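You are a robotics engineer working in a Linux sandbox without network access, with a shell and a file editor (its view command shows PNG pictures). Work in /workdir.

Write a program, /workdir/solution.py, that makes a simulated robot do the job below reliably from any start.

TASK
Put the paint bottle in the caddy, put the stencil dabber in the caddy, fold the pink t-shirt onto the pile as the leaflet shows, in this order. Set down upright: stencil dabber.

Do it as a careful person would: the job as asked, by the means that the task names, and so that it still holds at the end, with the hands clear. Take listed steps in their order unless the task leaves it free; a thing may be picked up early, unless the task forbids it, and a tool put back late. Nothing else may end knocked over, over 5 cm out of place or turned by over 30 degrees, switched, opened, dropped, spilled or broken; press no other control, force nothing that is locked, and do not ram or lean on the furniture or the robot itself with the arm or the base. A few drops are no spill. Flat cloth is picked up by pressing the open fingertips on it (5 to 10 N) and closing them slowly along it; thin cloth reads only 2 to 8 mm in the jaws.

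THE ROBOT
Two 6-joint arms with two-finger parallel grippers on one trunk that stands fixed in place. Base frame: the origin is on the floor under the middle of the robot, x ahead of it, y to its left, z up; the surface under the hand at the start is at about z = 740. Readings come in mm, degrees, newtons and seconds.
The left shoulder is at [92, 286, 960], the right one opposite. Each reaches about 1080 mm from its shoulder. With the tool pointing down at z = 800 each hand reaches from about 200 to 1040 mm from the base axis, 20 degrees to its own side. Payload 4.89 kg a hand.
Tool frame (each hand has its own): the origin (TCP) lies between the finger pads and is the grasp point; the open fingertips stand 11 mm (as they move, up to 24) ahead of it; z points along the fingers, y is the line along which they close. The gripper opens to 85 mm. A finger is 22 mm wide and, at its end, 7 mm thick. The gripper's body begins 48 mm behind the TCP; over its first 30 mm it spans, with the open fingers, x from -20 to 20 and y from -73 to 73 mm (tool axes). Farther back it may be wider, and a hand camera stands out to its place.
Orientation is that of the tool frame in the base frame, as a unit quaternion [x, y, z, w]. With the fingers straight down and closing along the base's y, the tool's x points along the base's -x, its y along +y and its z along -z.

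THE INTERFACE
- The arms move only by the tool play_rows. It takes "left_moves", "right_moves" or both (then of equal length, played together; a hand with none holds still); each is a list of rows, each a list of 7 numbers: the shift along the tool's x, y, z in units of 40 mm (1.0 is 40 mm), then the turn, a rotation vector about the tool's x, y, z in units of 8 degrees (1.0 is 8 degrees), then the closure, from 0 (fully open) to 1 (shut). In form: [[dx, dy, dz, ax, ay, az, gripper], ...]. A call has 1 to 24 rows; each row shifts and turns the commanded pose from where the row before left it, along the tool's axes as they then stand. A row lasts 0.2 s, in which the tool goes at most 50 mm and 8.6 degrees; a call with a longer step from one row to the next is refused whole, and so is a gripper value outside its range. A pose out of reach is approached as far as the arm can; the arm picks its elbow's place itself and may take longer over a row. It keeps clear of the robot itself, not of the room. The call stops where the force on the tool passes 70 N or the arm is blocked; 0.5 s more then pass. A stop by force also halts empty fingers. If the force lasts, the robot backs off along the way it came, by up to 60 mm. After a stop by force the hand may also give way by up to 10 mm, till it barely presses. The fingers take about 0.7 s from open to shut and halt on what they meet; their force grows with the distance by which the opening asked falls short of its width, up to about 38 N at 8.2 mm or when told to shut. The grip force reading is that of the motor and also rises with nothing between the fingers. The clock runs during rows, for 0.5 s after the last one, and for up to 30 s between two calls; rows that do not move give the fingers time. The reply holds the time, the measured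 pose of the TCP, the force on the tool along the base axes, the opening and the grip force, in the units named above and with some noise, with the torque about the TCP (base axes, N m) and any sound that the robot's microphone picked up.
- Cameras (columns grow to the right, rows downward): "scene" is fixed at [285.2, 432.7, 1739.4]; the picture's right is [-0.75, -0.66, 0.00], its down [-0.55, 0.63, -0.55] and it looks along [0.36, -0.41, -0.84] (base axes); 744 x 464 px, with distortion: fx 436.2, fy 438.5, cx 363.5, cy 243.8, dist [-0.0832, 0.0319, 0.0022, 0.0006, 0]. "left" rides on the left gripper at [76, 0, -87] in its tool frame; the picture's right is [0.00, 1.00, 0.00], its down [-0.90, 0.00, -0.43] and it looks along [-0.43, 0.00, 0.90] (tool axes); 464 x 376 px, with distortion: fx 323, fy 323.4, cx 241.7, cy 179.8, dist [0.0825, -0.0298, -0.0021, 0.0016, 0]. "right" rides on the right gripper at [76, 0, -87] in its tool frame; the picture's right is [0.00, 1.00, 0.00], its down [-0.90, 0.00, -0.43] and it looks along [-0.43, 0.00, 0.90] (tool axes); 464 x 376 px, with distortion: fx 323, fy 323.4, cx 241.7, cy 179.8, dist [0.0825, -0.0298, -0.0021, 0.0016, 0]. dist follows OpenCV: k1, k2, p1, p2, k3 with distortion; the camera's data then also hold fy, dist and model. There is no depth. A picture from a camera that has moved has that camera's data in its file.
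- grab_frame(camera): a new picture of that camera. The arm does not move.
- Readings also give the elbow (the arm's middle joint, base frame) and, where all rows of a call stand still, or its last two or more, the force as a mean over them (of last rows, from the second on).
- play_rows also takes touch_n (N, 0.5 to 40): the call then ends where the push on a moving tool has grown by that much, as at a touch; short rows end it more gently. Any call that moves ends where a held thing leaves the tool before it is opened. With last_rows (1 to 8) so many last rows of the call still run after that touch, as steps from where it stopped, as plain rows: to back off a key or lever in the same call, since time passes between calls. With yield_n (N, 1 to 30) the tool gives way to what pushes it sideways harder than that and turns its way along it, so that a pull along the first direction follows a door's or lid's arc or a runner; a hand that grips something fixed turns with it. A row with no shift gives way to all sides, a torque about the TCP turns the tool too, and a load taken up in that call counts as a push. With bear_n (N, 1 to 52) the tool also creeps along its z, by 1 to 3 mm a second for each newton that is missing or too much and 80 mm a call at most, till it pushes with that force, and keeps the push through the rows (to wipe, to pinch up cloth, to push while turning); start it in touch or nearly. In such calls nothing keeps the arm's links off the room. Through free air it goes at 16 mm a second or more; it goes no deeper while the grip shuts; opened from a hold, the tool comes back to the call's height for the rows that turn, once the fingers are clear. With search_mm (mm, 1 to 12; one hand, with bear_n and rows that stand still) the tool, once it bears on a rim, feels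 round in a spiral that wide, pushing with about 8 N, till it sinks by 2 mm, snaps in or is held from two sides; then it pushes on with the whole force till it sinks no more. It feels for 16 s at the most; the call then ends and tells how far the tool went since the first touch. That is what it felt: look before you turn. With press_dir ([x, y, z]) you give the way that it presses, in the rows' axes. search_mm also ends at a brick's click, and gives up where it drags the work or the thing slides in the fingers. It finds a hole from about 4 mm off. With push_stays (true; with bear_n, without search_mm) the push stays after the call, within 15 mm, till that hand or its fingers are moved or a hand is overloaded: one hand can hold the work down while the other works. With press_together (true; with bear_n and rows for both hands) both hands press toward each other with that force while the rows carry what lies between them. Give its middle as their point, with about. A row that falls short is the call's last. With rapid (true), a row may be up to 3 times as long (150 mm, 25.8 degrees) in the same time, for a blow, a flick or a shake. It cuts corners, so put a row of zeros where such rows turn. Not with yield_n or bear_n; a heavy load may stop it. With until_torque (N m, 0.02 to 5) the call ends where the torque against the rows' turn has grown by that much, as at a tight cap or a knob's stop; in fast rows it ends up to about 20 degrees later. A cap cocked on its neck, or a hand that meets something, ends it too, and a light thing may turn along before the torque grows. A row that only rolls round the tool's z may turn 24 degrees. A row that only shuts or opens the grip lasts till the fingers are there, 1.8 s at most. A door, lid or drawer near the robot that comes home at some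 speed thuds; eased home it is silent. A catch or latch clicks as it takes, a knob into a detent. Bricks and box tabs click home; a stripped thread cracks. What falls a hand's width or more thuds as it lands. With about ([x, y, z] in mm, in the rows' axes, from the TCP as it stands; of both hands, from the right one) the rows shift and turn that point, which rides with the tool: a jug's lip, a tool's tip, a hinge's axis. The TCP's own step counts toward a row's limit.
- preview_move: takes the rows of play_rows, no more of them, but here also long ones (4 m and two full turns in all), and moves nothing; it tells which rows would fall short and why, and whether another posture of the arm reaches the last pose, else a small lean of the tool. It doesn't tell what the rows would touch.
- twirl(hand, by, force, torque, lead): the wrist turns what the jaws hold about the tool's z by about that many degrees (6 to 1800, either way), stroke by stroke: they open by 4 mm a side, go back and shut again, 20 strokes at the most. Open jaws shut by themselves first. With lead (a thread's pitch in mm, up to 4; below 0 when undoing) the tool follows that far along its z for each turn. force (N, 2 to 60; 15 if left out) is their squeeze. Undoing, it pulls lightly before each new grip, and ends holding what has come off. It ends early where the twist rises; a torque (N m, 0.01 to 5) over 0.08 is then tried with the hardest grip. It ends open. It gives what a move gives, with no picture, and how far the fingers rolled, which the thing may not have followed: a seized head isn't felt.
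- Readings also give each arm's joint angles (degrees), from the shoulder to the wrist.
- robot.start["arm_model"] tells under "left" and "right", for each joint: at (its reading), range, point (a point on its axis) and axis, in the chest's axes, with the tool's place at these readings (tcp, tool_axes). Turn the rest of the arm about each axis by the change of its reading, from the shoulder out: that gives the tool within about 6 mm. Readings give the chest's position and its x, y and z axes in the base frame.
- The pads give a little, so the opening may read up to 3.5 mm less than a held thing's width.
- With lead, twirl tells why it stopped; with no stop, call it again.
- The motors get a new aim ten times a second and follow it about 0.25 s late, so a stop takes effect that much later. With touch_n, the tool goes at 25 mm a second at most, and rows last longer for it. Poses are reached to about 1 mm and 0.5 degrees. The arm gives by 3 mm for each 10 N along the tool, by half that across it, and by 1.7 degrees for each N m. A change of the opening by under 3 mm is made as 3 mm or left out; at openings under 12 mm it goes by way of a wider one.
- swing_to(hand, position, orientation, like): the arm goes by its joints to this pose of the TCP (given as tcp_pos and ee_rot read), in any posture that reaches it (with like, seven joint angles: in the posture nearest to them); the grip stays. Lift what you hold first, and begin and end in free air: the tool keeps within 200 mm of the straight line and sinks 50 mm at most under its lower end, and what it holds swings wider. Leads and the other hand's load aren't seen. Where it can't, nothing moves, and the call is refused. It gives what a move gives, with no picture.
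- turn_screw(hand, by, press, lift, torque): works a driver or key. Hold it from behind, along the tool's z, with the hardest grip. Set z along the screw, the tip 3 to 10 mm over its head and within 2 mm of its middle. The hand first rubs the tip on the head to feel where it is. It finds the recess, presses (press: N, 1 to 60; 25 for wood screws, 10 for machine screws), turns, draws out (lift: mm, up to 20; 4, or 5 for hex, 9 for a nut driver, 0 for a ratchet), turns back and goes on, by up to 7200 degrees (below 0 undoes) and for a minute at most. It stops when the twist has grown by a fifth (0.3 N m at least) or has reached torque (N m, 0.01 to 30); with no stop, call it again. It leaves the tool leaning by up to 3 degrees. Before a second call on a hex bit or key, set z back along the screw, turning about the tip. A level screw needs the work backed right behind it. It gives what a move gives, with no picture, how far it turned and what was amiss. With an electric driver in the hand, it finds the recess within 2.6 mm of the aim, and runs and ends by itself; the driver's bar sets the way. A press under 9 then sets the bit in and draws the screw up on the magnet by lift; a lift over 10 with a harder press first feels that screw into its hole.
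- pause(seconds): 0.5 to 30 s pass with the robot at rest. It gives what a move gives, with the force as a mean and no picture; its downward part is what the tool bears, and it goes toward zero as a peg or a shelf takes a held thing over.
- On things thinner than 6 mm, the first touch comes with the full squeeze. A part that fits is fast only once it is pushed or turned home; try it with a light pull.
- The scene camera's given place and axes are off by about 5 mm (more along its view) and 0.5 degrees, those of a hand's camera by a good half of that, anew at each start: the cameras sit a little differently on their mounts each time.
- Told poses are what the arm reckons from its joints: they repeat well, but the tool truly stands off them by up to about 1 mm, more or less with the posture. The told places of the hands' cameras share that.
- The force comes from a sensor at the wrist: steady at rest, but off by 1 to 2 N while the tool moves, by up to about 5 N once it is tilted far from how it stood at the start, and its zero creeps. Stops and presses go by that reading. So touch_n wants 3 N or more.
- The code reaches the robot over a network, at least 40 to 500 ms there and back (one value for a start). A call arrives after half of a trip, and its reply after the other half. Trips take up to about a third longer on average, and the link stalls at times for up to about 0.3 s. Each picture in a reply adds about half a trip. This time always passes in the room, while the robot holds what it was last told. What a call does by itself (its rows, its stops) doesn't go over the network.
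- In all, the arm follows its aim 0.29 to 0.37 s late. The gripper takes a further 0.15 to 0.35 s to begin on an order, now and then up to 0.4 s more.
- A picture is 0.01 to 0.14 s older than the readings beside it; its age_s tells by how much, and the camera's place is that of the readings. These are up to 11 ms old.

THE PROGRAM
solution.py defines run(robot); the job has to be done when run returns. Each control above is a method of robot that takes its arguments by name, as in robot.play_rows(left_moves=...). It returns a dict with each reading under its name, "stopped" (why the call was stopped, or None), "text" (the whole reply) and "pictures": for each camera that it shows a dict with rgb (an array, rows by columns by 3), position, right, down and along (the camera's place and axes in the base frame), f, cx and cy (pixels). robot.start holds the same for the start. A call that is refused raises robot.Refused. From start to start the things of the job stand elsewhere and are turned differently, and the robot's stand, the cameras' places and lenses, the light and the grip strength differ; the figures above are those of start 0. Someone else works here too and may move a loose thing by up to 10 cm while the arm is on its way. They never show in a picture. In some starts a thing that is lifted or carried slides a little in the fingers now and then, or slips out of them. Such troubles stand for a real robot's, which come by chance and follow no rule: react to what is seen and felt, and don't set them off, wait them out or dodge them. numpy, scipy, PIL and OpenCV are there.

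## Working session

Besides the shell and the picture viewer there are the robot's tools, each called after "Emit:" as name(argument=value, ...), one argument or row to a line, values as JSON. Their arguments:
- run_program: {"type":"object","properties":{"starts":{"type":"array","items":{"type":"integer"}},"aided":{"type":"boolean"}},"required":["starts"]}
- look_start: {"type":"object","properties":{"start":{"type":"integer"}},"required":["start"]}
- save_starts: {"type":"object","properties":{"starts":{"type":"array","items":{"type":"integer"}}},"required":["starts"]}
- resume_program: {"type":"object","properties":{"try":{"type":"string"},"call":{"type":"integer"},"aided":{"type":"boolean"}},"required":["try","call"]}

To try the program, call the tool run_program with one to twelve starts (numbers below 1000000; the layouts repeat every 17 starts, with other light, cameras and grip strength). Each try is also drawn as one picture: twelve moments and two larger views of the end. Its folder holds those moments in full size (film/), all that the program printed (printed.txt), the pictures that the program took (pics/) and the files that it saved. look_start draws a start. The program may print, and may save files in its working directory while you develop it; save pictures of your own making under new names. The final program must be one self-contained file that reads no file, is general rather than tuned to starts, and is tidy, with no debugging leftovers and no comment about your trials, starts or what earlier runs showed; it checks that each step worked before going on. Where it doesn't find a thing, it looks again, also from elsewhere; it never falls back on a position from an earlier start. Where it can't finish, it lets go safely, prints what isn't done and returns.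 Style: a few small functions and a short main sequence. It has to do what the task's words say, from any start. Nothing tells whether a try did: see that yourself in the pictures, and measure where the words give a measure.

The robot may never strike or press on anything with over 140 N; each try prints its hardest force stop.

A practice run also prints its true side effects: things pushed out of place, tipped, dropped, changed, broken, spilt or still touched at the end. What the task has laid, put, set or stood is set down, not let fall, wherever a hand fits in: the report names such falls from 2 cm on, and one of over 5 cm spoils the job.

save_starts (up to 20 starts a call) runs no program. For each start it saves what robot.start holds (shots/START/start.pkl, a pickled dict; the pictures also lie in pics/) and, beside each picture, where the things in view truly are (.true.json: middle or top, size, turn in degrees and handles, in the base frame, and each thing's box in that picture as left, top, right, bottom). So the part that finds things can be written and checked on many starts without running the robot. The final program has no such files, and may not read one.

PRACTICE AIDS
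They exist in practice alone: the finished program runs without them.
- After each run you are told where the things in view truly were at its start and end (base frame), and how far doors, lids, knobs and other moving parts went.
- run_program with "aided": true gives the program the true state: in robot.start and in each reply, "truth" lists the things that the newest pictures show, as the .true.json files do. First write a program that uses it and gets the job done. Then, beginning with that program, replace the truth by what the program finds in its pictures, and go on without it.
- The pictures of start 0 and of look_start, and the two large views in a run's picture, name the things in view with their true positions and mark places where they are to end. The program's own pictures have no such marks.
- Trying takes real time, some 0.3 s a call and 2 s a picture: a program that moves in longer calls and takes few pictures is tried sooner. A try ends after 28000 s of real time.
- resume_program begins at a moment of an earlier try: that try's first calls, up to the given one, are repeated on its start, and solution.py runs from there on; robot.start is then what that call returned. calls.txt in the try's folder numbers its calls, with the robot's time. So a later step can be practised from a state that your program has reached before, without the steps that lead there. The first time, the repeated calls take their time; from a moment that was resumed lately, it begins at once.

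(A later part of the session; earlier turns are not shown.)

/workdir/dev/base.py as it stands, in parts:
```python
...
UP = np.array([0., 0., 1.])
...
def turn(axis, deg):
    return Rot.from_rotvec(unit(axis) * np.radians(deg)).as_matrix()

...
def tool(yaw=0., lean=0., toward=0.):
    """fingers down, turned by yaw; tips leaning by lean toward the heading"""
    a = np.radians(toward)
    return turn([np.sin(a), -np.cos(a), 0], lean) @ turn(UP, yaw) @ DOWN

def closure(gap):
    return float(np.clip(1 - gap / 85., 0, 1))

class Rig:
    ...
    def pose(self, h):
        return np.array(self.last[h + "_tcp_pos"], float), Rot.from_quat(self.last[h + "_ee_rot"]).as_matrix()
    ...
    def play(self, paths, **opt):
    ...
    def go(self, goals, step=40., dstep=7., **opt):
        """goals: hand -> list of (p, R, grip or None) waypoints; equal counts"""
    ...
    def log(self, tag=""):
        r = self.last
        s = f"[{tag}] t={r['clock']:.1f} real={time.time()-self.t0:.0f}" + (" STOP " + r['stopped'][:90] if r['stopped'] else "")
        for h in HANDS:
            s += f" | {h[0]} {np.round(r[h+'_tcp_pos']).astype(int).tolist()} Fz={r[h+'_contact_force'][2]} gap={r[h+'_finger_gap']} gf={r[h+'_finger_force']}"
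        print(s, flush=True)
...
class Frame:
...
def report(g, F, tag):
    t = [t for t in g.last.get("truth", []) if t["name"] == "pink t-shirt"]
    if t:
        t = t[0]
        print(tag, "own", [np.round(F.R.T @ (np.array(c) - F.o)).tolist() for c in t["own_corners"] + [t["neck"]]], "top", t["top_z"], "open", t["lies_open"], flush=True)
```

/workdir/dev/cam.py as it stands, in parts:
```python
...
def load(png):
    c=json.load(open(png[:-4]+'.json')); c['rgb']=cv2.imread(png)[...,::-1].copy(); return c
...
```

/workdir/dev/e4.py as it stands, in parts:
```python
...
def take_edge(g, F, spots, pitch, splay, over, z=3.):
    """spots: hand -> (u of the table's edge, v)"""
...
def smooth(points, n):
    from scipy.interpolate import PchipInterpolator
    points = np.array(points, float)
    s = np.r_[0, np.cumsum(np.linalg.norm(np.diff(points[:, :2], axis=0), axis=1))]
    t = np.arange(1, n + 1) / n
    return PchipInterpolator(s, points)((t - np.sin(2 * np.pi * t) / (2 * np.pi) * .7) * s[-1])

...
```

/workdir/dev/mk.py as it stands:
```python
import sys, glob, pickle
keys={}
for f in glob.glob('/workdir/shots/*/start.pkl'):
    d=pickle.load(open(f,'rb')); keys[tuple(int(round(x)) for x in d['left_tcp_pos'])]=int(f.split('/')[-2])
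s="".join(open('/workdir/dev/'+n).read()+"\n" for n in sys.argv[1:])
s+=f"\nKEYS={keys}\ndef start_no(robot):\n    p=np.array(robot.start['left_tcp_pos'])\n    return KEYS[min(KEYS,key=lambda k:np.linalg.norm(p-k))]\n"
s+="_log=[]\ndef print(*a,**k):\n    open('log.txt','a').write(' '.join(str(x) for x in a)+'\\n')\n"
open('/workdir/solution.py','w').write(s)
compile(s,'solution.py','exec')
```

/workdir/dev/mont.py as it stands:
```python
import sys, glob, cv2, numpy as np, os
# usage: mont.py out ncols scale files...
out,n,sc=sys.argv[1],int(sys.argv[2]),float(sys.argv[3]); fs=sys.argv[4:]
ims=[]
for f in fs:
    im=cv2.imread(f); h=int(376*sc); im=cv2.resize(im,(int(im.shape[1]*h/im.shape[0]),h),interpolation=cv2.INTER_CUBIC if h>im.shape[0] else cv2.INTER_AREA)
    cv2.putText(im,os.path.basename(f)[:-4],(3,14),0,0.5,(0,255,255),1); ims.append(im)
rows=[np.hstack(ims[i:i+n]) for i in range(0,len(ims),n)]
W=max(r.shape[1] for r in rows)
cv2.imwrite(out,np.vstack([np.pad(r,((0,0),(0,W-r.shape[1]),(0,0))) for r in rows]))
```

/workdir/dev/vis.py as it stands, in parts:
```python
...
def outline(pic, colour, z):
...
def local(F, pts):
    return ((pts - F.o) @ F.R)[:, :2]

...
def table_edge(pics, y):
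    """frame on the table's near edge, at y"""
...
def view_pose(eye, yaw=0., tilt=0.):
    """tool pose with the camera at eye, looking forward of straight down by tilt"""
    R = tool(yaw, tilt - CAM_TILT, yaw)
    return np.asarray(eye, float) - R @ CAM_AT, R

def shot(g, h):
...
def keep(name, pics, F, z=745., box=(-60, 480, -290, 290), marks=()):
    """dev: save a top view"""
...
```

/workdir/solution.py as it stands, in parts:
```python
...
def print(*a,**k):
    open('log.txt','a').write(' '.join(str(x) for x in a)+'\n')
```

View /workdir/start0/pics/000_scene.png

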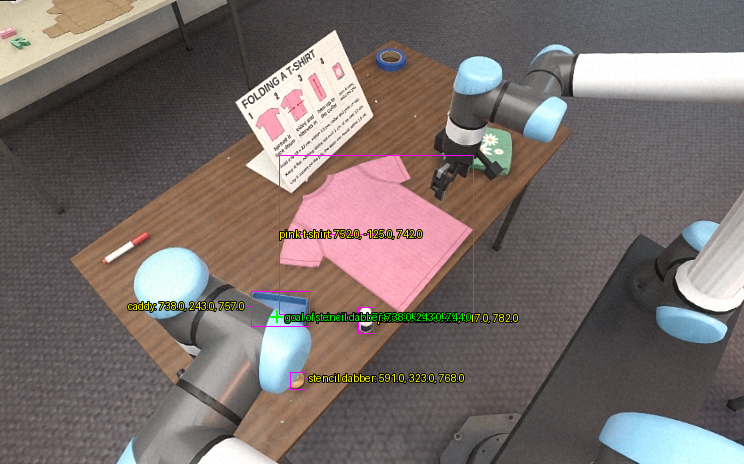

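View /workdir/runs/006_start8/film.png

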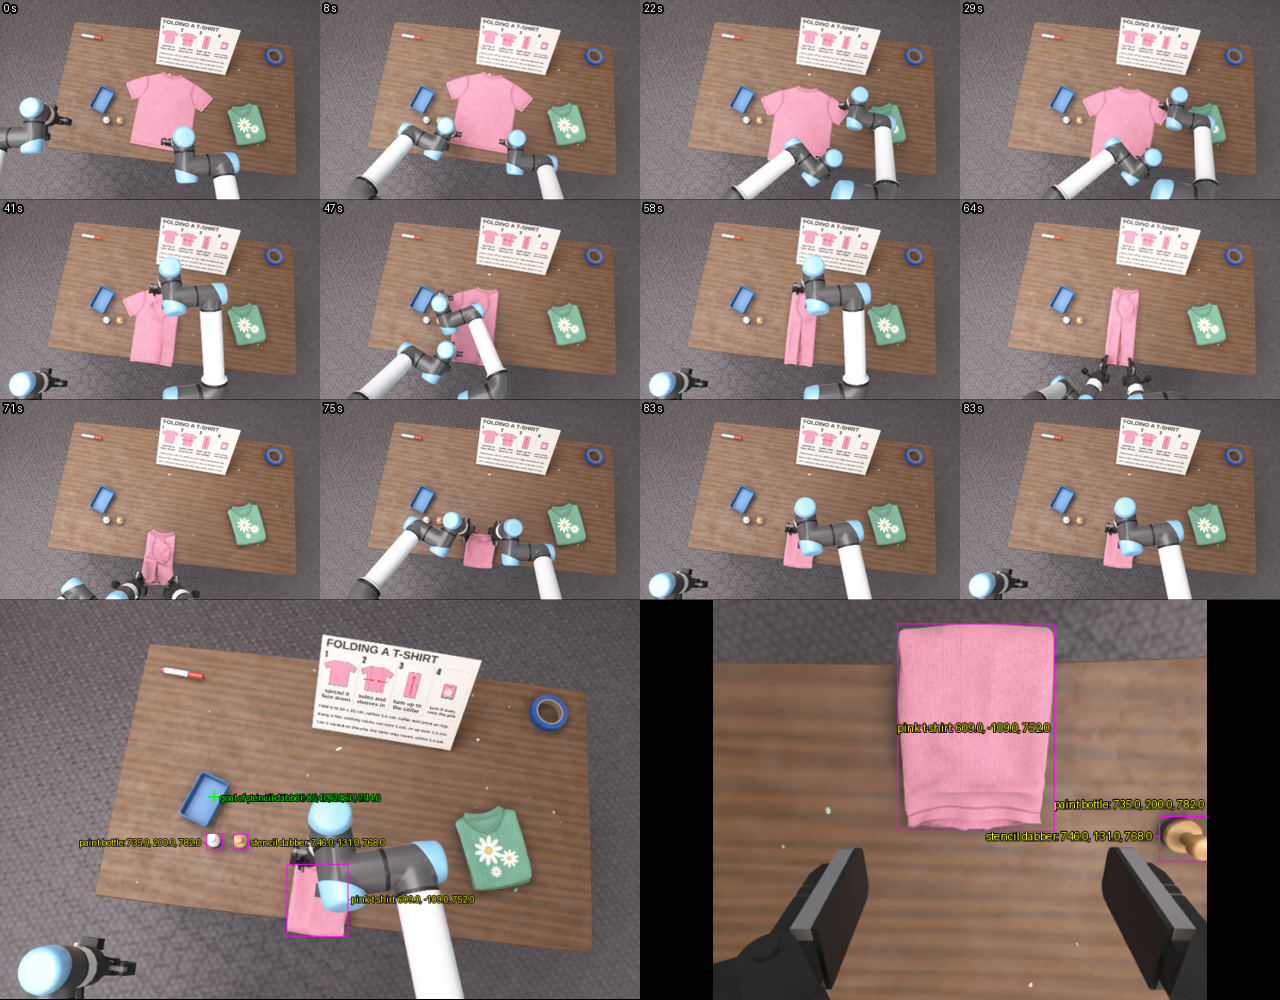

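View /workdir/runs/006_start9/film.png

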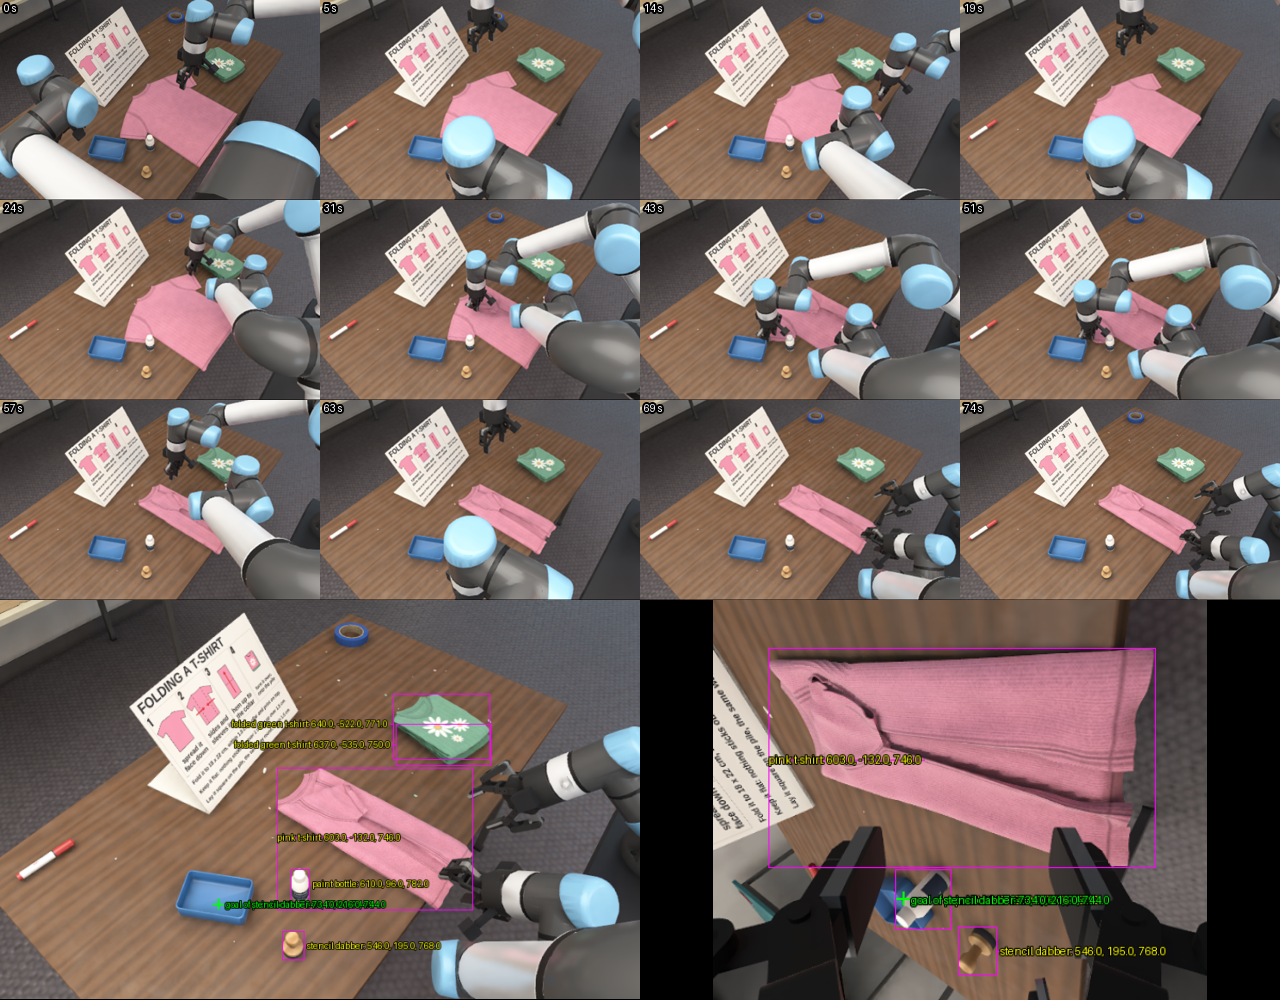

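```bash
cd /workdir; tail -25 runs/006_start8/calls.txt; tail -8 runs/006_start9/calls.txt; cat runs/006_start9/printed.txt | tail -20
```

```text
29 52.7 s play_rows
30 55.7 s play_rows
31 55.8 s grab_frame
32 58.0 s play_rows
33 58.1 s grab_frame
34 62.5 s play_rows
35 64.5 s play_rows
36 64.6 s grab_frame
37 64.7 s grab_frame
38 67.4 s play_rows
39 67.5 s grab_frame
40 67.6 s grab_frame
41 70.8 s play_rows
42 71.0 s grab_frame
43 74.1 s play_rows
44 74.2 s grab_frame
45 74.4 s grab_frame
46 74.6 s grab_frame
47 76.6 s play_rows
48 76.7 s grab_frame
49 76.8 s grab_frame
50 79.2 s play_rows
51 82.3 s play_rows
52 82.4 s grab_frame
53 82.6 s grab_frame
31 60.5 s grab_frame
32 62.8 s play_rows
33 63.1 s grab_frame
34 67.5 s play_rows
35 68.7 s play_rows
36 69.0 s grab_frame
37 69.4 s grab_frame
38 73.3 s play_rows
  File "solution.py", line 395, in run
    F = hem_up(g, F, E, c[:, 0].mean(), pitch)
  File "solution.py", line 348, in hem_up
    take_edge(g, F, {h: (ue, v) for h, v in vs.items()}, pitch, splay, ue)
    ~~~~~~~~~^^^^^^^^^^^^^^^^^^^^^^^^^^^^^^^^^^^^^^^^^^^^^^^^^^^^^^^^^^^^^
  File "solution.py", line 334, in take_edge
    g.go({h: w[3:] for h, w in way.items()}, step=3); g.log("edge grip")
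    ~~~~^^^^^^^^^^^^^^^^^^^^^^^^^^^^^^^^^^^^^^^^^^^^
  File "solution.py", line 77, in go
    return self.play(paths, **opt)
           ~~~~~~~~~^^^^^^^^^^^^^^
  File "solution.py", line 49, in play
    self.last = self.robot.play_rows(**{h + "_moves": self.rows(h, p) for h, p in part.items()}, **opt)
                ~~~~~~~~~~~~~~~~~~~~^^^^^^^^^^^^^^^^^^^^^^^^^^^^^^^^^^^^^^^^^^^^^^^^^^^^^^^^^^^^^^^^^^^
           ~~~~~~~~~~~~^^
Refused: row 1 steps farther than a row can; nothing moved
```

```bash
cd /workdir/dev; cat > e5.py <<'EOF'
def edge_tool(side, pitch, splay):
    return turn([0, 1, 0], pitch) @ turn(UP, -side * splay) @ tool(-side * 90, 90, 0)

def run(robot):
    g = Rig(robot)
    print(robot.start["arm_model"])
    print(robot.start["text"])
    for h, s, ys in (("right", -1, (-60, -200, -350, -500)), ("left", 1, (-30, -140, -240))):
        g.go({h: ((450, -s * -100 * -1 if False else s * 250, 1000), tool(-s * 90), 0.)}, step=48, dstep=8.4)
        for x in (390, 450, 500):
            for y in ys:
                for pitch, splay in ((30, 14), (50, 14), (65, 14), (40, 45)):
                    R = edge_tool(s, pitch, splay)
                    P = np.array([x - 4, y, 743.]) - 24 * R[:, 2]
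                    rows = g.rows(h, [(P - 45 * R[:, 2] + [0, 0, 90], R, 0), (P - 45 * R[:, 2] - [12, 0, 0], R, 0), (P, R, 0)])
                    r = robot.preview_move(**{h + "_moves": rows})
                    print(h, x, y, pitch, splay, {k: v for k, v in r.items() if k not in ("pictures",)} if (x, y, pitch) in ((390, -60, 30), (500, -60, 50)) else r["text"].replace("\n", " | ")[:400])
        g.go({h: ((400, s * 400, 1050), tool(0), 0.)}, step=48, dstep=8.4)
EOF
python3 mk.py base.py e5.py
```

```text
(no output)
```

Emit:
run_program(
  starts=[8],
  aided=true,
)

```text
start 8: the program ran to its end; ended at 21 s after 88 calls; force stops 0; side effects: none; picture: runs/007_start8/film.png
truly, at the start (base frame, mm): paint bottle middle [735.0, 200.0, 782.0], turned -16.0 degrees; caddy top [854.0, 248.0, 744.0], turned -109.0 degrees; stencil dabber middle [746.0, 131.0, 768.0], turned 115.0 degrees; pink t-shirt middle [850.0, -121.0, 742.0], its own corners (two of the hem, then the upper outer ends) [[608.0, -271.0, 742.0], [630.0, 61.0, 742.0], [982.0, 123.0, 743.0], [947.0, -380.0, 743.0]], the middle of its top edge [1052.0, -134.0, 742.0], 100% lying open; caddy middle [854.0, 248.0, 757.0], turned -109.0 degrees
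truly, at the end (base frame, mm): paint bottle middle [735.0, 200.0, 782.0], turned -16.0 degrees; caddy top [854.0, 248.0, 744.0], turned -109.0 degrees; stencil dabber middle [746.0, 131.0, 768.0], turned 115.0 degrees; pink t-shirt middle [850.0, -121.0, 742.0], its own corners (two of the hem, then the upper outer ends) [[608.0, -271.0, 742.0], [630.0, 61.0, 742.0], [982.0, 123.0, 743.0], [947.0, -380.0, 743.0]], the middle of its top edge [1052.0, -134.0, 742.0], 100% lying open
```

```bash
cd /workdir; cut -c1-900 runs/007_start8/log.txt | head -30; echo; tail -n +24 runs/007_start8/log.txt | cut -c1-330
```

```text
{'left': {'at': [-7.99, 14.37, 0.0, 90.9, 105.26, 90.01, -8.0], 'range': [[-170.0, 170.0], [-95.0, 112.0], [0.0, 0.0], [2.0, 164.0], [-66.0, 273.0], [-170.0, 170.0], [-175.0, 175.0]], 'point': [[60.0, 420.0, 0.0], [79.2, 283.3, 0.0], [79.2, 283.3, 0.0], [165.4, 427.7, 411.7], [539.9, 480.3, 308.5], [557.6, 354.6, 308.5], [656.6, 368.5, 208.5]], 'axis': [[0.0, 0.0, -1.0], [-0.1391, 0.9903, 0.0], [0.0, 0.0, 0.0], [-0.1391, 0.9903, 0.0], [0.1391, -0.9903, 0.0], [0.9903, 0.1391, 0.0], [0.0, -0.0002, 1.0]], 'slides': [False, False, False, False, False, False, False], 'tcp': [656.6, 368.5, 66.5], 'tool_axes': [[-1.0, 0.0001, 0.0], [0.0001, 1.0, 0.0002], [0.0, 0.0002, -1.0]]}, 'right': {'at': [10.43, 16.08, 0.0, 90.46, 106.54, 90.0, 10.45], 'range': [[-170.0, 170.0], [-95.0, 112.0], [0.0, 0.0], [2.0, 164.0], [-66.0, 273.0], [-170.0, 170.0], [-175.0, 175.0]], 'point': [[60.0, -420.0, 0.0], [35.0
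clock: 0.0
left_tcp_pos: [656.8, 368.3, 1026.5]
left_ee_rot: [0.0, 1.0, 0.0, 0.0]
left_contact_force: [0.0, 0.0, 0.0]
left_moment: [0.0, 0.0, 0.0]
left_finger_gap: 85.2
left_finger_force: 0.2
left_joint angles: [-8.0, 14.4, 0.0, 90.9, 105.3, 90.0, -8.0]
left_elbow: [165.0, 428.1, 1371.9]
right_tcp_pos: [619.2, -181.0, 1014.7]
right_ee_rot: [0.0, 1.0, 0.0, 0.0]
right_contact_force: [0.0, 0.0, 0.0]
right_moment: [0.0, 0.0, 0.0]
right_finger_gap: 85.2
right_finger_force: 0.0
right_joint angles: [10.4, 16.1, 0.0, 90.5, 106.5, 90.0, 10.4]
right_elbow: [173.8, -391.8, 1368.1]
chest position: [0.1, 0.2, 960.2]
chest axes: [[1.0, -0.0002, 0.0], [0.0002, 1.0, 0.0], [0.0, 0.0, 1.0]]
right 390 -60 30 14 {'stopped': None, 'text': "right hand would fall short: row 2, 3 (row 2: the arm would meet the robot's body; short by 55.0 mm and 0.0 degrees; no clear posture reaches the last pose from here; it does with the tool turned by [8.0, 0.0, 13.0] degrees about the base axes)", 'right hand would fall short': "row 2, 3 (row 2: the arm would meet the robot's body; short by 55.0 mm and 0.0 degrees; no clear posture reaches the last pose from here; it does with the tool turned by [8.0, 0.0, 13.0] degrees about the base axes)", 'truth': [{'name': 'paint bottle', 'centre': [735.0, 200.0, 782.0], 'size': [35.0, 35.0, 84.0], 'yaw': -16.0, 'tilt': 0, 'foot_top_z': [740.0, 824.0]}, {'name': 'caddy', 'top': [854.0, 248.0, 744.0], 'size': [80.0, 130.0], 'yaw': -109.0}, {'name': 'stencil dabber', 'centre': [746.0, 131.0, 768.0], 'size': [40.0, 40.0, 56.0], 'yaw': 115.0, 'tilt': 0, 'foo
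right 390 -60 50 14 every row is in reach
right 390 -60 65 14 every row is in reach
right 390 -60 40 45 right hand would fall short: row 1, 2, 3 (row 1: the arm would meet the robot's body; short by 71.0 mm and 22.0 degrees; another posture of the arm reaches the last pose)
right 390 -200 30 14 right hand would fall short: row 1, 2, 3 (row 1: the arm would meet the robot's body; short by 75.0 mm and 25.0 degrees; another posture of the arm reaches the last pose)
right 390 -200 50 14 right hand would fall short: row 1, 2, 3 (row 1: the arm would meet the robot's body; short by 36.0 mm and 9.0 degrees; no clear posture reaches the last pose from here; it does with the tool turned by [2.0, -15.0, -3.0] degrees about the base axes)
right 390 -200 65 14 right hand would fall short: row 2, 3 (row 2: the arm would meet the robot's body; short by 84.0 mm and 0.0 degrees; no clear posture reaches the last pose from here; it does with the tool turned by [-9.0, -10.0, -7.0] degrees about the base axes)
right 390 -200 40 45 right hand would fall short: row 1, 2, 3 (row 1: the arm would meet the robot's body; short by 67.0 mm and 26.0 degrees; another posture of the arm reaches the last pose)
right 390 -350 30 14 right hand would fall short: row 1, 2, 3 (row 1: the arm would meet the robot's body; short by 104.0 mm and 29.0 degrees; no clear posture reaches the last pose from here; it does with the tool turned by [-6.0, 29.0, 4.0] degrees about the base axes)
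right 390 -350 50 14 right hand would fall short: row 1, 2, 3 (row 1: the arm would meet the robot's body; short by 62.0 mm and 13.0 degrees; no clear posture reaches the last pose from here; it does with the tool turned by [-10.0, 10.0, -5.0] degrees about the base axes)

right 390 -60 40 45 right hand would fall short: row 1, 2, 3 (row 1: the arm would meet the robot's body; short by 71.0 mm and 22.0 degrees; another posture of the arm reaches the last pose)
right 390 -200 30 14 right hand would fall short: row 1, 2, 3 (row 1: the arm would meet the robot's body; short by 75.0 mm and 25.0 degrees; another posture of the arm reaches the last pose)
right 390 -200 50 14 right hand would fall short: row 1, 2, 3 (row 1: the arm would meet the robot's body; short by 36.0 mm and 9.0 degrees; no clear posture reaches the last pose from here; it does with the tool turned by [2.0, -15.0, -3.0] degrees about the base axes)
right 390 -200 65 14 right hand would fall short: row 2, 3 (row 2: the arm would meet the robot's body; short by 84.0 mm and 0.0 degrees; no clear posture reaches the last pose from here; it does with the tool turned by [-9.0, -10.0, -7.0] degrees about the base axes)
right 390 -200 40 45 right hand would fall short: row 1, 2, 3 (row 1: the arm would meet the robot's body; short by 67.0 mm and 26.0 degrees; another posture of the arm reaches the last pose)
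right 390 -350 30 14 right hand would fall short: row 1, 2, 3 (row 1: the arm would meet the robot's body; short by 104.0 mm and 29.0 degrees; no clear posture reaches the last pose from here; it does with the tool turned by [-6.0, 29.0, 4.0] degrees about the base axes)
right 390 -350 50 14 right hand would fall short: row 1, 2, 3 (row 1: the arm would meet the robot's body; short by 62.0 mm and 13.0 degrees; no clear posture reaches the last pose from here; it does with the tool turned by [-10.0, 10.0, -5.0] degrees about the base axes)
right 390 -350 65 14 right hand would fall short: row 1, 2, 3 (row 1: the arm would meet the robot's body; short by 14.0 mm and 2.0 degrees; another posture of the arm reaches the last pose)
right 390 -350 40 45 right hand would fall short: row 1, 2, 3 (row 1: the arm can't take that pose from this posture; short by 58.0 mm and 17.0 degrees; another posture of the arm reaches the last pose)
right 390 -500 30 14 right hand would fall short: row 1, 2, 3 (row 1: the arm would meet the robot's body; short by 156.0 mm and 30.0 degrees; no clear posture reaches the last pose from here; it does with the tool turned by [-3.0, 15.0, 2.0] degrees about the base axes)
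right 390 -500 50 14 right hand would fall short: row 1, 2, 3 (row 1: the arm would meet the robot's body; short by 58.0 mm and 8.0 degrees; another posture of the arm reaches the last pose)
right 390 -500 65 14 right hand would fall short: row 2, 3 (row 2: the arm would meet the robot's body; short by 40.0 mm and 0.0 degrees; no clear posture reaches the last pose from here; it does with the tool turned by [2.0, -15.0, -3.0] degrees about the base axes)
right 390 -500 40 45 right hand would fall short: row 1, 2, 3 (row 1: joint 6 at its end (1 is at the shoulder); short by 116.0 mm and 23.0 degrees; another posture of the arm reaches the last pose)
right 450 -60 30 14 right hand would fall short: row 2, 3 (row 2: the arm would meet the robot's body; short by 55.0 mm and 0.0 degrees; no clear posture reaches the last pose from here; it does with the tool turned by [-3.0, 15.0, 2.0] degrees about the base axes)
right 450 -60 50 14 every row is in reach
right 450 -60 65 14 every row is in reach
right 450 -60 40 45 right hand would fall short: row 2, 3 (row 2: the arm would meet the robot's body; short by 77.0 mm and 0.0 degrees; another posture of the arm reaches the last pose)
right 450 -200 30 14 right hand would fall short: row 1, 2, 3 (row 1: the arm would meet the robot's body; short by 52.0 mm and 21.0 degrees; another posture of the arm reaches the last pose)
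right 450 -200 50 14 right hand would fall short: row 1, 2, 3 (row 1: the arm would meet the robot's body; short by 13.0 mm and 4.0 degrees; another posture of the arm reaches the last pose)
right 450 -200 65 14 every row is in reach
right 450 -200 40 45 right hand would fall short: row 1, 2, 3 (row 1: the arm would meet the robot's body; short by 43.0 mm and 20.0 degrees; no clear posture reaches the last pose from here; it does with the tool turned by [8.0, -11.0, -7.0] degrees about the base axes)
right 450 -350 30 14 right hand would fall short: row 1, 2, 3 (row 1: the arm would meet the robot's body; short by 81.0 mm and 26.0 degrees; no clear posture reaches the last pose from here; it does with the tool turned by [-3.0, 15.0, 2.0] degrees about the base axes)
right 450 -350 50 14 right hand would fall short: row 1, 2, 3 (row 1: the arm would meet the robot's body; short by 39.0 mm and 9.0 degrees; another posture of the arm reaches the last pose)
right 450 -350 65 14 right hand would fall short: row 2, 3 (row 2: the arm would meet the robot's body; short by 58.0 mm and 0.0 degrees; no clear posture reaches the last pose from here; it does with the tool turned by [2.0, -15.0, -3.0] degrees about the base axes)
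right 450 -350 40 45 right hand would fall short: row 1, 2, 3 (row 1: joint 6 at its end (1 is at the shoulder); short by 30.0 mm and 9.0 degrees; another posture of the arm reaches the last pose)
right 450 -500 30 14 right hand would fall short: row 1, 2, 3 (row 1: the arm would meet the robot's body; short by 134.0 mm and 27.0 degrees; another posture of the arm reaches the last pose)
right 450 -500 50 14 right hand would fall short: row 2, 3 (row 2: the arm would meet the robot's body; short by 91.0 mm and 0.0 degrees; no clear posture reaches the last pose from here; it does with the tool turned by [2.0, -15.0, -3.0] degrees about the base axes)
right 450 -500 65 14 every row is in reach
right 450 -500 40 45 right hand would fall short: row 1, 2, 3 (row 1: joint 6 at its end (1 is at the shoulder); short by 89.0 mm and 18.0 degrees; another posture of the arm reaches the last pose)
right 500 -60 30 14 right hand would fall short: row 2, 3 (row 2: the arm would meet the robot's body; short by 47.0 mm and 0.0 degrees; another posture of the arm reaches the last pose)
right 500 -60 50 14 {'stopped': None, 'text': 'every row is in reach', 'every row is in reach': '', 'truth': [{'name': 'paint bottle', 'centre': [735.0, 200.0, 782.0], 'size': [35.0, 35.0, 84.0], 'yaw': -16.0, 'tilt': 0, 'foot_top_z': [740.0, 824.0]}, {'name': 'caddy', 'top': [854.0, 248.0, 744.0], 'size': [80.0, 130.0], 'yaw': 
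right 500 -60 65 14 every row is in reach
right 500 -60 40 45 every row is in reach
right 500 -200 30 14 right hand would fall short: row 1, 2, 3 (row 1: the arm would meet the robot's body; short by 22.0 mm and 10.0 degrees; another posture of the arm reaches the last pose)
right 500 -200 50 14 every row is in reach
right 500 -200 65 14 every row is in reach
right 500 -200 40 45 right hand would fall short: row 1, 2, 3 (row 1: the arm would meet the robot's body; short by 23.0 mm and 11.0 degrees; no clear posture reaches the last pose from here; it does with the tool turned by [8.0, -11.0, -7.0] degrees about the base axes)
right 500 -350 30 14 right hand would fall short: row 1, 2, 3 (row 1: the arm would meet the robot's body; short by 65.0 mm and 22.0 degrees; another posture of the arm reaches the last pose)
right 500 -350 50 14 right hand would fall short: row 1, 2, 3 (row 1: the arm would meet the robot's body; short by 15.0 mm and 4.0 degrees; no clear posture reaches the last pose from here; it does with the tool turned by [-12.0, 0.0, -10.0] degrees about the base axes)
right 500 -350 65 14 every row is in reach
right 500 -350 40 45 right hand would fall short: row 1, 2, 3 (row 1: joint 6 at its end (1 is at the shoulder); short by 12.0 mm and 4.0 degrees; another posture of the arm reaches the last pose)
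right 500 -500 30 14 right hand would fall short: row 1, 2, 3 (row 1: the arm would meet the robot's body; short by 112.0 mm and 23.0 degrees; no clear posture reaches the last pose from here; it does with the tool turned by [-3.0, -10.0, -10.0] degrees about the base axes)
right 500 -500 50 14 right hand would fall short: row 2 (row 2: the arm would meet the robot's body; short by 26.0 mm and 0.0 degrees; another posture of the arm reaches the last pose)
right 500 -500 65 14 every row is in reach
right 500 -500 40 45 right hand would fall short: row 1, 2, 3 (row 1: joint 6 at its end (1 is at the shoulder); short by 67.0 mm and 13.0 degrees; another posture of the arm reaches the last pose)
left 390 -30 30 14 left hand would fall short: row 2, 3 (row 2: the arm would meet the robot's body; short by 47.0 mm and 0.0 degrees; no clear posture reaches the last pose from here; it does with the tool turned by [6.0, 29.0, -4.0] degrees about the base axes)
left 390 -30 50 14 every row is in reach
left 390 -30 65 14 every row is in reach
left 390 -30 40 45 left hand would fall short: row 2, 3 (row 2: the arm would meet the robot's body; short by 64.0 mm and 0.0 degrees; no clear posture reaches the last pose from here; it does with the tool turned by [8.0, 11.0, -7.0] degrees about the base axes)
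left 390 -140 30 14 left hand would fall short: row 2, 3 (row 2: the arm would meet the robot's body; short by 43.0 mm and 0.0 degrees; no clear posture reaches the last pose from here; it does with the tool turned by [3.0, 15.0, -2.0] degrees about the base axes)
left 390 -140 50 14 every row is in reach
left 390 -140 65 14 every row is in reach
left 390 -140 40 45 left hand would fall short: row 2, 3 (row 2: the arm would meet the robot's body; short by 62.0 mm and 0.0 degrees; another posture of the arm reaches the last pose)
left 390 -240 30 14 left hand would fall short: row 2, 3 (row 2: the arm would meet the robot's body; short by 38.0 mm and 0.0 degrees; no clear posture reaches the last pose from here; it does with the tool turned by [3.0, 15.0, -2.0] degrees about the base axes)
left 390 -240 50 14 every row is in reach
left 390 -240 65 14 every row is in reach
left 390 -240 40 45 left hand would fall short: row 2, 3 (row 2: the arm would meet the robot's body; short by 60.0 mm and 0.0 degrees; another posture of the arm reaches the last pose)
left 450 -30 30 14 left hand would fall short: row 2, 3 (row 2: the arm would meet the robot's body; short by 51.0 mm and 0.0 degrees; no clear posture reaches the last pose from here; it does with the tool turned by [3.0, 15.0, -2.0] degrees about the base axes)
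left 450 -30 50 14 every row is in reach
left 450 -30 65 14 every row is in reach
left 450 -30 40 45 every row is in reach
left 450 -140 30 14 left hand would fall short: row 2, 3 (row 2: the arm would meet the robot's body; short by 47.0 mm and 0.0 degrees; no clear posture reaches the last pose from here; it does with the tool turned by [3.0, 15.0, -2.0] degrees about the base axes)
left 450 -140 50 14 every row is in reach
left 450 -140 65 14 every row is in reach
left 450 -140 40 45 every row is in reach
left 450 -240 30 14 left hand would fall short: row 2, 3 (row 2: the arm would meet the robot's body; short by 43.0 mm and 0.0 degrees; another posture of the arm reaches the last pose)
left 450 -240 50 14 every row is in reach
left 450 -240 65 14 every row is in reach
left 450 -240 40 45 every row is in reach
left 500 -30 30 14 left hand would fall short: row 2, 3 (row 2: the arm would meet the robot's body; short by 43.0 mm and 0.0 degrees; another posture of the arm reaches the last pose)
left 500 -30 50 14 every row is in reach
left 500 -30 65 14 every row is in reach
left 500 -30 40 45 every row is in reach
left 500 -140 30 14 left hand would fall short: row 2, 3 (row 2: the arm would meet the robot's body; short by 38.0 mm and 0.0 degrees; another posture of the arm reaches the last pose)
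left 500 -140 50 14 every row is in reach
left 500 -140 65 14 every row is in reach
left 500 -140 40 45 every row is in reach
left 500 -240 30 14 left hand would fall short: row 2, 3 (row 2: the arm would meet the robot's body; short by 33.0 mm and 0.0 degrees; another posture of the arm reaches the last pose)
left 500 -240 50 14 every row is in reach
left 500 -240 65 14 every row is in reach
left 500 -240 40 45 every row is in reach
```

```bash
cd /workdir/dev
python3 - <<'EOF'
s=open('e4.py').read()
open('lib4.py','w').write(s[:s.index("def run(robot):")])
EOF
cat > e6.py <<'EOF'
def rectangle(pts, yaw):
    F = Frame(pts.mean(0), yaw)
    (cu, cv), (a, b), ang = cv2.minAreaRect(local(F, pts).astype(np.float32))
    while ang > 45: a, b, ang = b, a, ang - 90
    return Frame(F(cu, cv), yaw + ang), a, b

def box(a, b):
    return np.array([(-a / 2, b / 2), (a / 2, b / 2), (a / 2, -b / 2), (-a / 2, -b / 2)])

def see_pile(g, P, name, colour="green", z=780):
    for k in range(2 if colour == "green" else 1):
        g.go({"right": (*view_pose(P(-20, 0, 420 - 60 * k), P.yaw, 10), 0.)}, step=48, dstep=8.4)
        pic = shot(g, "right")
        Q, a, b = rectangle(outline(pic, colour, z), P.yaw)
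        print(name, Q.o.round(1), round(Q.yaw, 1), round(a), round(b), "rel", local(P, Q.o[None]).round(1), round(Q.yaw - P.yaw, 1))
        if colour == "green": P = Q
    keep(name, [pic], P, z, (-170, 170, -150, 150), [box(229, 189)])
    print([t for t in g.last["truth"] if "green" in t["name"]]); report(g, P, name)
    return P

def track(F, h, points, n, yaw, v=0., z0=0.):
    out = []
    for u, z, p in smooth(points, n):
        R = F.R @ tool(yaw, 90 - p, 0)
        out.append((F(u, v, z0 + z) - 24 * R[:, 2], R, 1.))
    return out

def run(robot):
    g = Rig(robot)
    pic = shot(g, "right")
    E = table_edge([pic], -105)
    K, a, b = rectangle(outline(pic, "pink", 755), 0)
    ue = (E.o - K.o) @ K.R[:, 0]
    print("packet", K.o, K.yaw, a, b, "edge", ue)
    P = see_pile(g, Frame((760, -560), 0), "f_pile")
    pitch = 45
    take_edge(g, K, {"right": (ue, 0)}, pitch, 0, 36, z=8.)
    depth = a / 2 + ue - 4
    g.play({"right": track(K, "right", [(ue - 10, 12, pitch), (ue + 25, 110, 65), (ue + 90, 215, 85), (ue + 120, 290, 90)], 12, 90)}); g.log("lifted")
    shot(g, "scene"); shot(g, "right"); report(g, K, "lifted")
    top = P(140, 0, 290)
    g.go({"right": [((g.pose("right")[0] + top) / 2 + [0, 0, 12], tool(0)), (top - 24 * tool(P.yaw - 90, 10, P.yaw)[:, 2], tool(P.yaw - 90, 10, P.yaw))]}, step=30); g.log("over pile")
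    shot(g, "scene"); shot(g, "right"); report(g, P, "over")
    arc = [(140, 248, 80), (135, 175, 80), (70, 165, 75), (0, 125, 62), (-45, 65, 50)]
    g.play({"right": track(P, "right", arc, 14, -90, 0, 42)}); g.log("half")
    shot(g, "scene"); shot(g, "right"); report(g, P, "half")
    end = -a / 2 + 26
    g.play({"right": track(P, "right", [arc[-1], (-68, 30, 45), (end, 16, 40)], 6, -90, 0, 42)}); g.log("laid")
    shot(g, "scene"); shot(g, "right"); report(g, P, "laid")
    p, R = g.pose("right")
    n = P.R @ [np.sin(np.radians(40)), 0, np.cos(np.radians(40))]
    g.go({"right": [(p + 12 * n, R, closure(36)), (None,), (None,), (p + 12 * n - 45 * P.R[:, 0],), (p - 60 * P.R[:, 0] + [0, 0, 120],)]}, step=15); g.log("free")
    see_pile(g, P, "g_end", "pink", 800)
    shot(g, "scene")
EOF
python3 mk.py base.py vis.py lib4.py e6.py; python3 -c "
import json;print([ (t['name'],t.get('centre'),t.get('yaw')) for t in json.load(open('/workdir/shots/8/pics/000_scene.true.json'))])" 2>&1 | tail -3; ls /workdir/shots/8 /workdir/shots/8/pics
```

```text
    import json;print([ (t['name'],t.get('centre'),t.get('yaw')) for t in json.load(open('/workdir/shots/8/pics/000_scene.true.json'))])
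                         ~^^^^^^^^
TypeError: string indices must be integers, not 'str'
/workdir/shots/8:
pics
start.pkl

/workdir/shots/8/pics:
000_left.json
000_left.png
000_left.true.json
000_right.json
000_right.png
000_right.true.json
000_scene.json
000_scene.png
000_scene.true.json
```

```bash
cd /workdir; python3 - <<'EOF'
import pickle,json
for s in range(17):
    out={}
    for c in ("scene","left","right"):
        d=json.load(open(f'shots/{s}/pics/000_{c}.true.json'))
        if s==0 and c=="scene": print(d.keys())
        L=d if isinstance(d,list) else next(v for v in d.values() if isinstance(v,list))
        for t in L:
            if 'centre' in t: out.setdefault(t['name'][:7],set()).add((round(t['centre'][0]),round(t['centre'][1]),round(t['centre'][2]),t.get('yaw')))
    print(s,{k:sorted(v,key=lambda x:-x[2])[0] for k,v in out.items()})
EOF
```

```text
dict_keys(['time_s', 'things'])
0 {'paint b': (562, 117, 782, -47.0), 'stencil': (591, 323, 768, 76.0), 'pink t-': (752, -125, 742, None), 'caddy': (738, 243, 757, -56.0)}
1 {'paint b': (559, 314, 782, -149.0), 'stencil': (444, 212, 768, 11.0), 'pink t-': (654, -85, 742, None), 'caddy': (760, 255, 757, -87.0), 'folded ': (578, -447, 771, -70.0)}
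2 {'paint b': (561, 17, 782, -84.0), 'stencil': (796, 16, 768, -172.0), 'pink t-': (775, -293, 742, None), 'caddy': (627, 177, 757, 94.0)}
3 {'paint b': (621, 167, 782, -135.0), 'stencil': (619, 52, 768, 122.0), 'pink t-': (806, -191, 742, None), 'caddy': (819, 219, 757, -90.0)}
4 {'paint b': (767, 329, 782, -85.0), 'stencil': (645, 145, 768, 91.0), 'pink t-': (810, -83, 742, None), 'caddy': (941, 263, 757, -100.0)}
5 {'paint b': (565, 165, 782, -171.0), 'stencil': (630, -24, 768, -109.0), 'pink t-': (776, -230, 742, None), 'caddy': (704, 136, 757, 44.0), 'folded ': (760, -617, 771, -69.0)}
6 {'paint b': (443, 307, 782, 64.0), 'stencil': (474, 200, 768, 9.0), 'pink t-': (704, -145, 742, None), 'caddy': (613, 185, 757, -20.0)}
7 {'paint b': (570, 210, 782, -40.0), 'stencil': (679, 189, 768, -140.0), 'pink t-': (754, -140, 742, None), 'caddy': (840, 239, 757, -105.0)}
8 {'paint b': (735, 200, 782, -16.0), 'stencil': (746, 131, 768, 115.0), 'pink t-': (850, -121, 742, None), 'caddy': (854, 248, 757, -109.0)}
9 {'paint b': (610, 96, 782, -133.0), 'stencil': (546, 195, 768, -60.0), 'pink t-': (637, -120, 742, None), 'caddy': (734, 216, 757, -60.0)}
10 {'paint b': (563, 127, 782, 119.0), 'stencil': (622, 68, 768, -89.0), 'pink t-': (776, -130, 742, None), 'caddy': (783, 219, 757, -65.0)}
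11 {'paint b': (556, 208, 782, -26.0), 'stencil': (709, 233, 768, 176.0), 'pink t-': (798, -126, 742, None), 'caddy': (812, 269, 757, 0.0)}
12 {'paint b': (727, 120, 782, 29.0), 'stencil': (638, 185, 768, 38.0), 'pink t-': (807, -239, 742, None)}
13 {'paint b': (736, 265, 782, 92.0), 'stencil': (507, 74, 768, 70.0), 'pink t-': (740, -184, 742, None), 'caddy': (638, 82, 757, -101.0)}
14 {'paint b': (590, 193, 782, 23.0), 'stencil': (590, 97, 768, -157.0), 'pink t-': (775, -248, 742, None), 'caddy': (786, 160, 757, -80.0)}
15 {'paint b': (683, 88, 782, 102.0), 'stencil': (548, 73, 768, 51.0), 'pink t-': (776, -230, 742, None), 'caddy': (881, 116, 757, -57.0)}
16 {'paint b': (738, 209, 782, 51.0), 'stencil': (617, 258, 768, -5.0), 'pink t-': (840, -117, 742, None), 'folded ': (817, -545, 771, -80.0)}
```

```bash
cd /workdir/dev; sed -i 's/Frame((760, -560), 0)/Frame((800, -560), 0)/' e6.py; python3 mk.py base.py vis.py lib4.py e6.py
```

```text
(no output)
```

Emit:
resume_program(
  try="006_start8",
  call=51,
  aided=true,
)

```text
start 8: the program ran to its end; ended at 120 s after 26 calls; force stops 0; side effects: none; picture: runs/008_start8/film.png
truly, at the start (base frame, mm): paint bottle middle [735.0, 200.0, 782.0], turned -16.0 degrees; caddy top [854.0, 248.0, 744.0], turned -109.0 degrees; stencil dabber middle [746.0, 131.0, 768.0], turned 115.0 degrees; pink t-shirt middle [850.0, -121.0, 742.0], its own corners (two of the hem, then the upper outer ends) [[608.0, -271.0, 742.0], [630.0, 61.0, 742.0], [982.0, 123.0, 743.0], [947.0, -380.0, 743.0]], the middle of its top edge [1052.0, -134.0, 742.0], 100% lying open; caddy middle [854.0, 248.0, 757.0], turned -109.0 degrees
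truly, at the end (base frame, mm): paint bottle middle [735.0, 200.0, 782.0], turned -16.0 degrees; caddy top [854.0, 248.0, 744.0], turned -109.0 degrees; stencil dabber middle [746.0, 131.0, 768.0], turned 115.0 degrees; pink t-shirt middle [782.0, -581.0, 795.0], its own corners (two of the hem, then the upper outer ends) [[898.0, -503.0, 794.0], [914.0, -567.0, 793.0], [763.0, -503.0, 795.0], [814.0, -636.0, 799.0]], the middle of its top edge [880.0, -550.0, 797.0], 25% lying open; folded green t-shirt middle [810.0, -580.0, 771.0], turned -72.0 degrees; folded green t-shirt middle [812.0, -584.0, 750.0], turned -75.0 degrees
```

```bash
cd /workdir; cut -c1-400 runs/008_start8/log.txt; ls runs/008_start8 runs/008_start8/pics | grep png
```

```text
packet [ 627.29072458 -105.24712767  740.        ] -0.27072906494140625 223.1798095703125 166.9869384765625 edge -74.61654511196679
f_pile [ 808.5 -574.8  740. ] 18.1 215 179 rel [[  8.5 -14.8]] 18.1
f_pile [ 807.4 -575.7  740. ] 18.3 212 178 rel [[-1.3 -0.5]] 0.2
[{'name': 'folded green t-shirt', 'centre': [810.0, -580.0, 771.0], 'size': [189.0, 229.0, 21.0], 'yaw': -72.0, 'tilt': 0, 'foot_top_z': [761.0, 782.0]}, {'name': 'folded green t-shirt', 'centre': [812.0, -584.0, 750.0], 'size': [189.0, 229.0, 21.0], 'yaw': -75.0, 'tilt': 0, 'foot_top_z': [738.0, 762.0]}]
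f_pile own [[78.0, 454.0, 2.0], [86.0, 479.0, 2.0], [-56.0, 433.0, 16.0], [-14.0, 561.0, 15.0], [47.0, 470.0, 1.0]] top 778.0 open 0.23
[at edge] t=93.0 real=10 | l [398, 329, 1051] Fz=-0.1 gap=85.2 gf=0.1 | r [536, -106, 761] Fz=-2.1 gap=70.4 gf=0.1
[edge grip] t=96.0 real=28 | l [398, 329, 1051] Fz=-0.3 gap=85.2 gf=0.0 | r [524, -104, 770] Fz=-1.8 gap=10.4 gf=20.1
[lifted] t=99.3 real=54 | l [398, 329, 1051] Fz=-0.3 gap=85.2 gf=0.1 | r [671, -105, 1054] Fz=-1.0 gap=8.8 gf=16.3
lifted own [[47.0, -28.0, 92.0], [57.0, 19.0, 99.0], [38.0, -78.0, 220.0], [39.0, 58.0, 217.0], [44.0, -4.0, 129.0]] top 1064.0 open 0.08
[over pile] t=105.1 real=103 | l [398, 329, 1051] Fz=0.1 gap=85.2 gf=0.0 | r [937, -532, 1052] Fz=-1.0 gap=8.4 gf=15.7
over own [[144.0, 20.0, 88.0], [129.0, -7.0, 96.0], [137.0, 79.0, 216.0], [142.0, -54.0, 213.0], [166.0, 1.0, 128.0]] top 1061.0 open 0.08
[half] t=109.0 real=142 | l [398, 329, 1051] Fz=-0.1 gap=85.2 gf=0.1 | r [750, -594, 867] Fz=-1.8 gap=8.4 gf=15.3
half own [[124.0, 39.0, 52.0], [115.0, -28.0, 52.0], [2.0, 81.0, 63.0], [4.0, -60.0, 59.0], [96.0, -2.0, 57.0]] top 882.0 open 0.2
[laid] t=111.3 real=161 | l [398, 329, 1051] Fz=0.0 gap=85.2 gf=0.1 | r [709, -609, 813] Fz=-1.9 gap=8.4 gf=15.0
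laid own [[109.0, 41.0, 55.0], [104.0, -25.0, 53.0], [-20.0, 82.0, 55.0], [-13.0, -58.0, 58.0], [77.0, 2.0, 57.0]] top 843.0 open 0.23
[free] t=115.3 real=177 | l [398, 329, 1051] Fz=0.0 gap=85.2 gf=0.0 | r [652, -627, 934] Fz=-2.9 gap=36.4 gf=0.0
g_end [ 798.2 -568.6  740. ] 19.7 228 164 rel [[-6.5  9.7]] 1.3
[{'name': 'folded green t-shirt', 'centre': [810.0, -580.0, 771.0], 'size': [189.0, 229.0, 21.0], 'yaw': -72.0, 'tilt': 0, 'foot_top_z': [761.0, 782.0]}, {'name': 'folded green t-shirt', 'centre': [812.0, -584.0, 750.0], 'size': [189.0, 229.0, 21.0], 'yaw': -75.0, 'tilt': 0, 'foot_top_z': [738.0, 762.0]}]
g_end own [[109.0, 41.0, 54.0], [104.0, -25.0, 53.0], [-19.0, 83.0, 55.0], [-13.0, -59.0, 59.0], [77.0, 2.0, 57.0]] top 830.0 open 0.25
f_pile.png
film.png
g_end.png
066_right.png
068_right.png
070_right.png
074_right.png
076_right.png
079_scene.png
080_right.png
083_scene.png
084_right.png
086_scene.png
087_right.png
089_scene.png
090_right.png
094_right.png
095_scene.png
```

View /workdir/runs/008_start8/film.png

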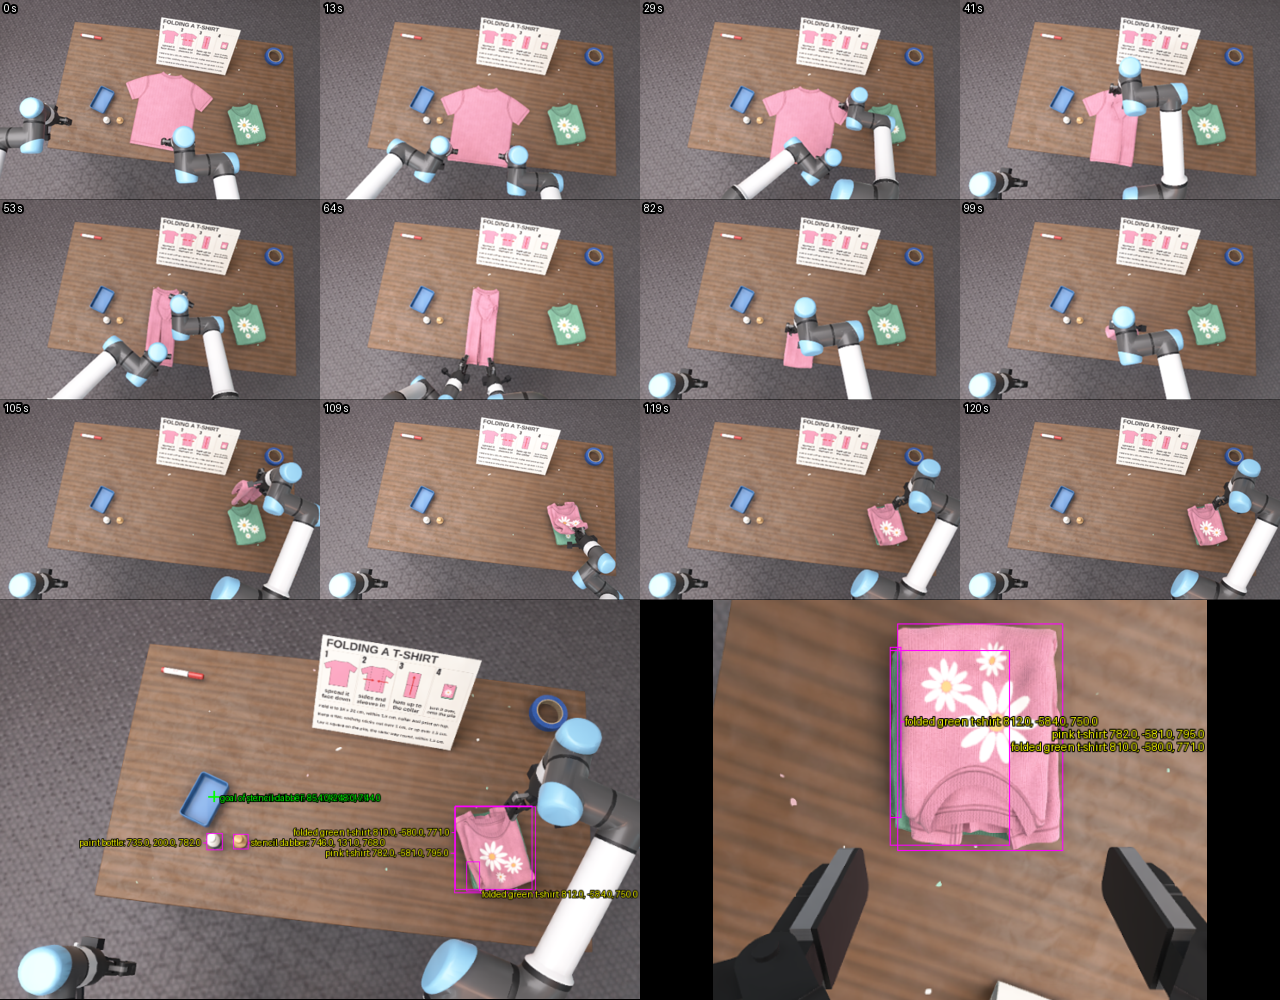

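```bash
cd /workdir/runs/008_start8; python3 ../../dev/mont.py /tmp/m.png 3 1.3 pics/074_right.png pics/076_right.png pics/080_right.png pics/087_right.png pics/090_right.png pics/094_right.png; python3 ../../dev/mont.py /tmp/m2.png 2 2 f_pile.png g_end.png
```

```text
(no output)
```

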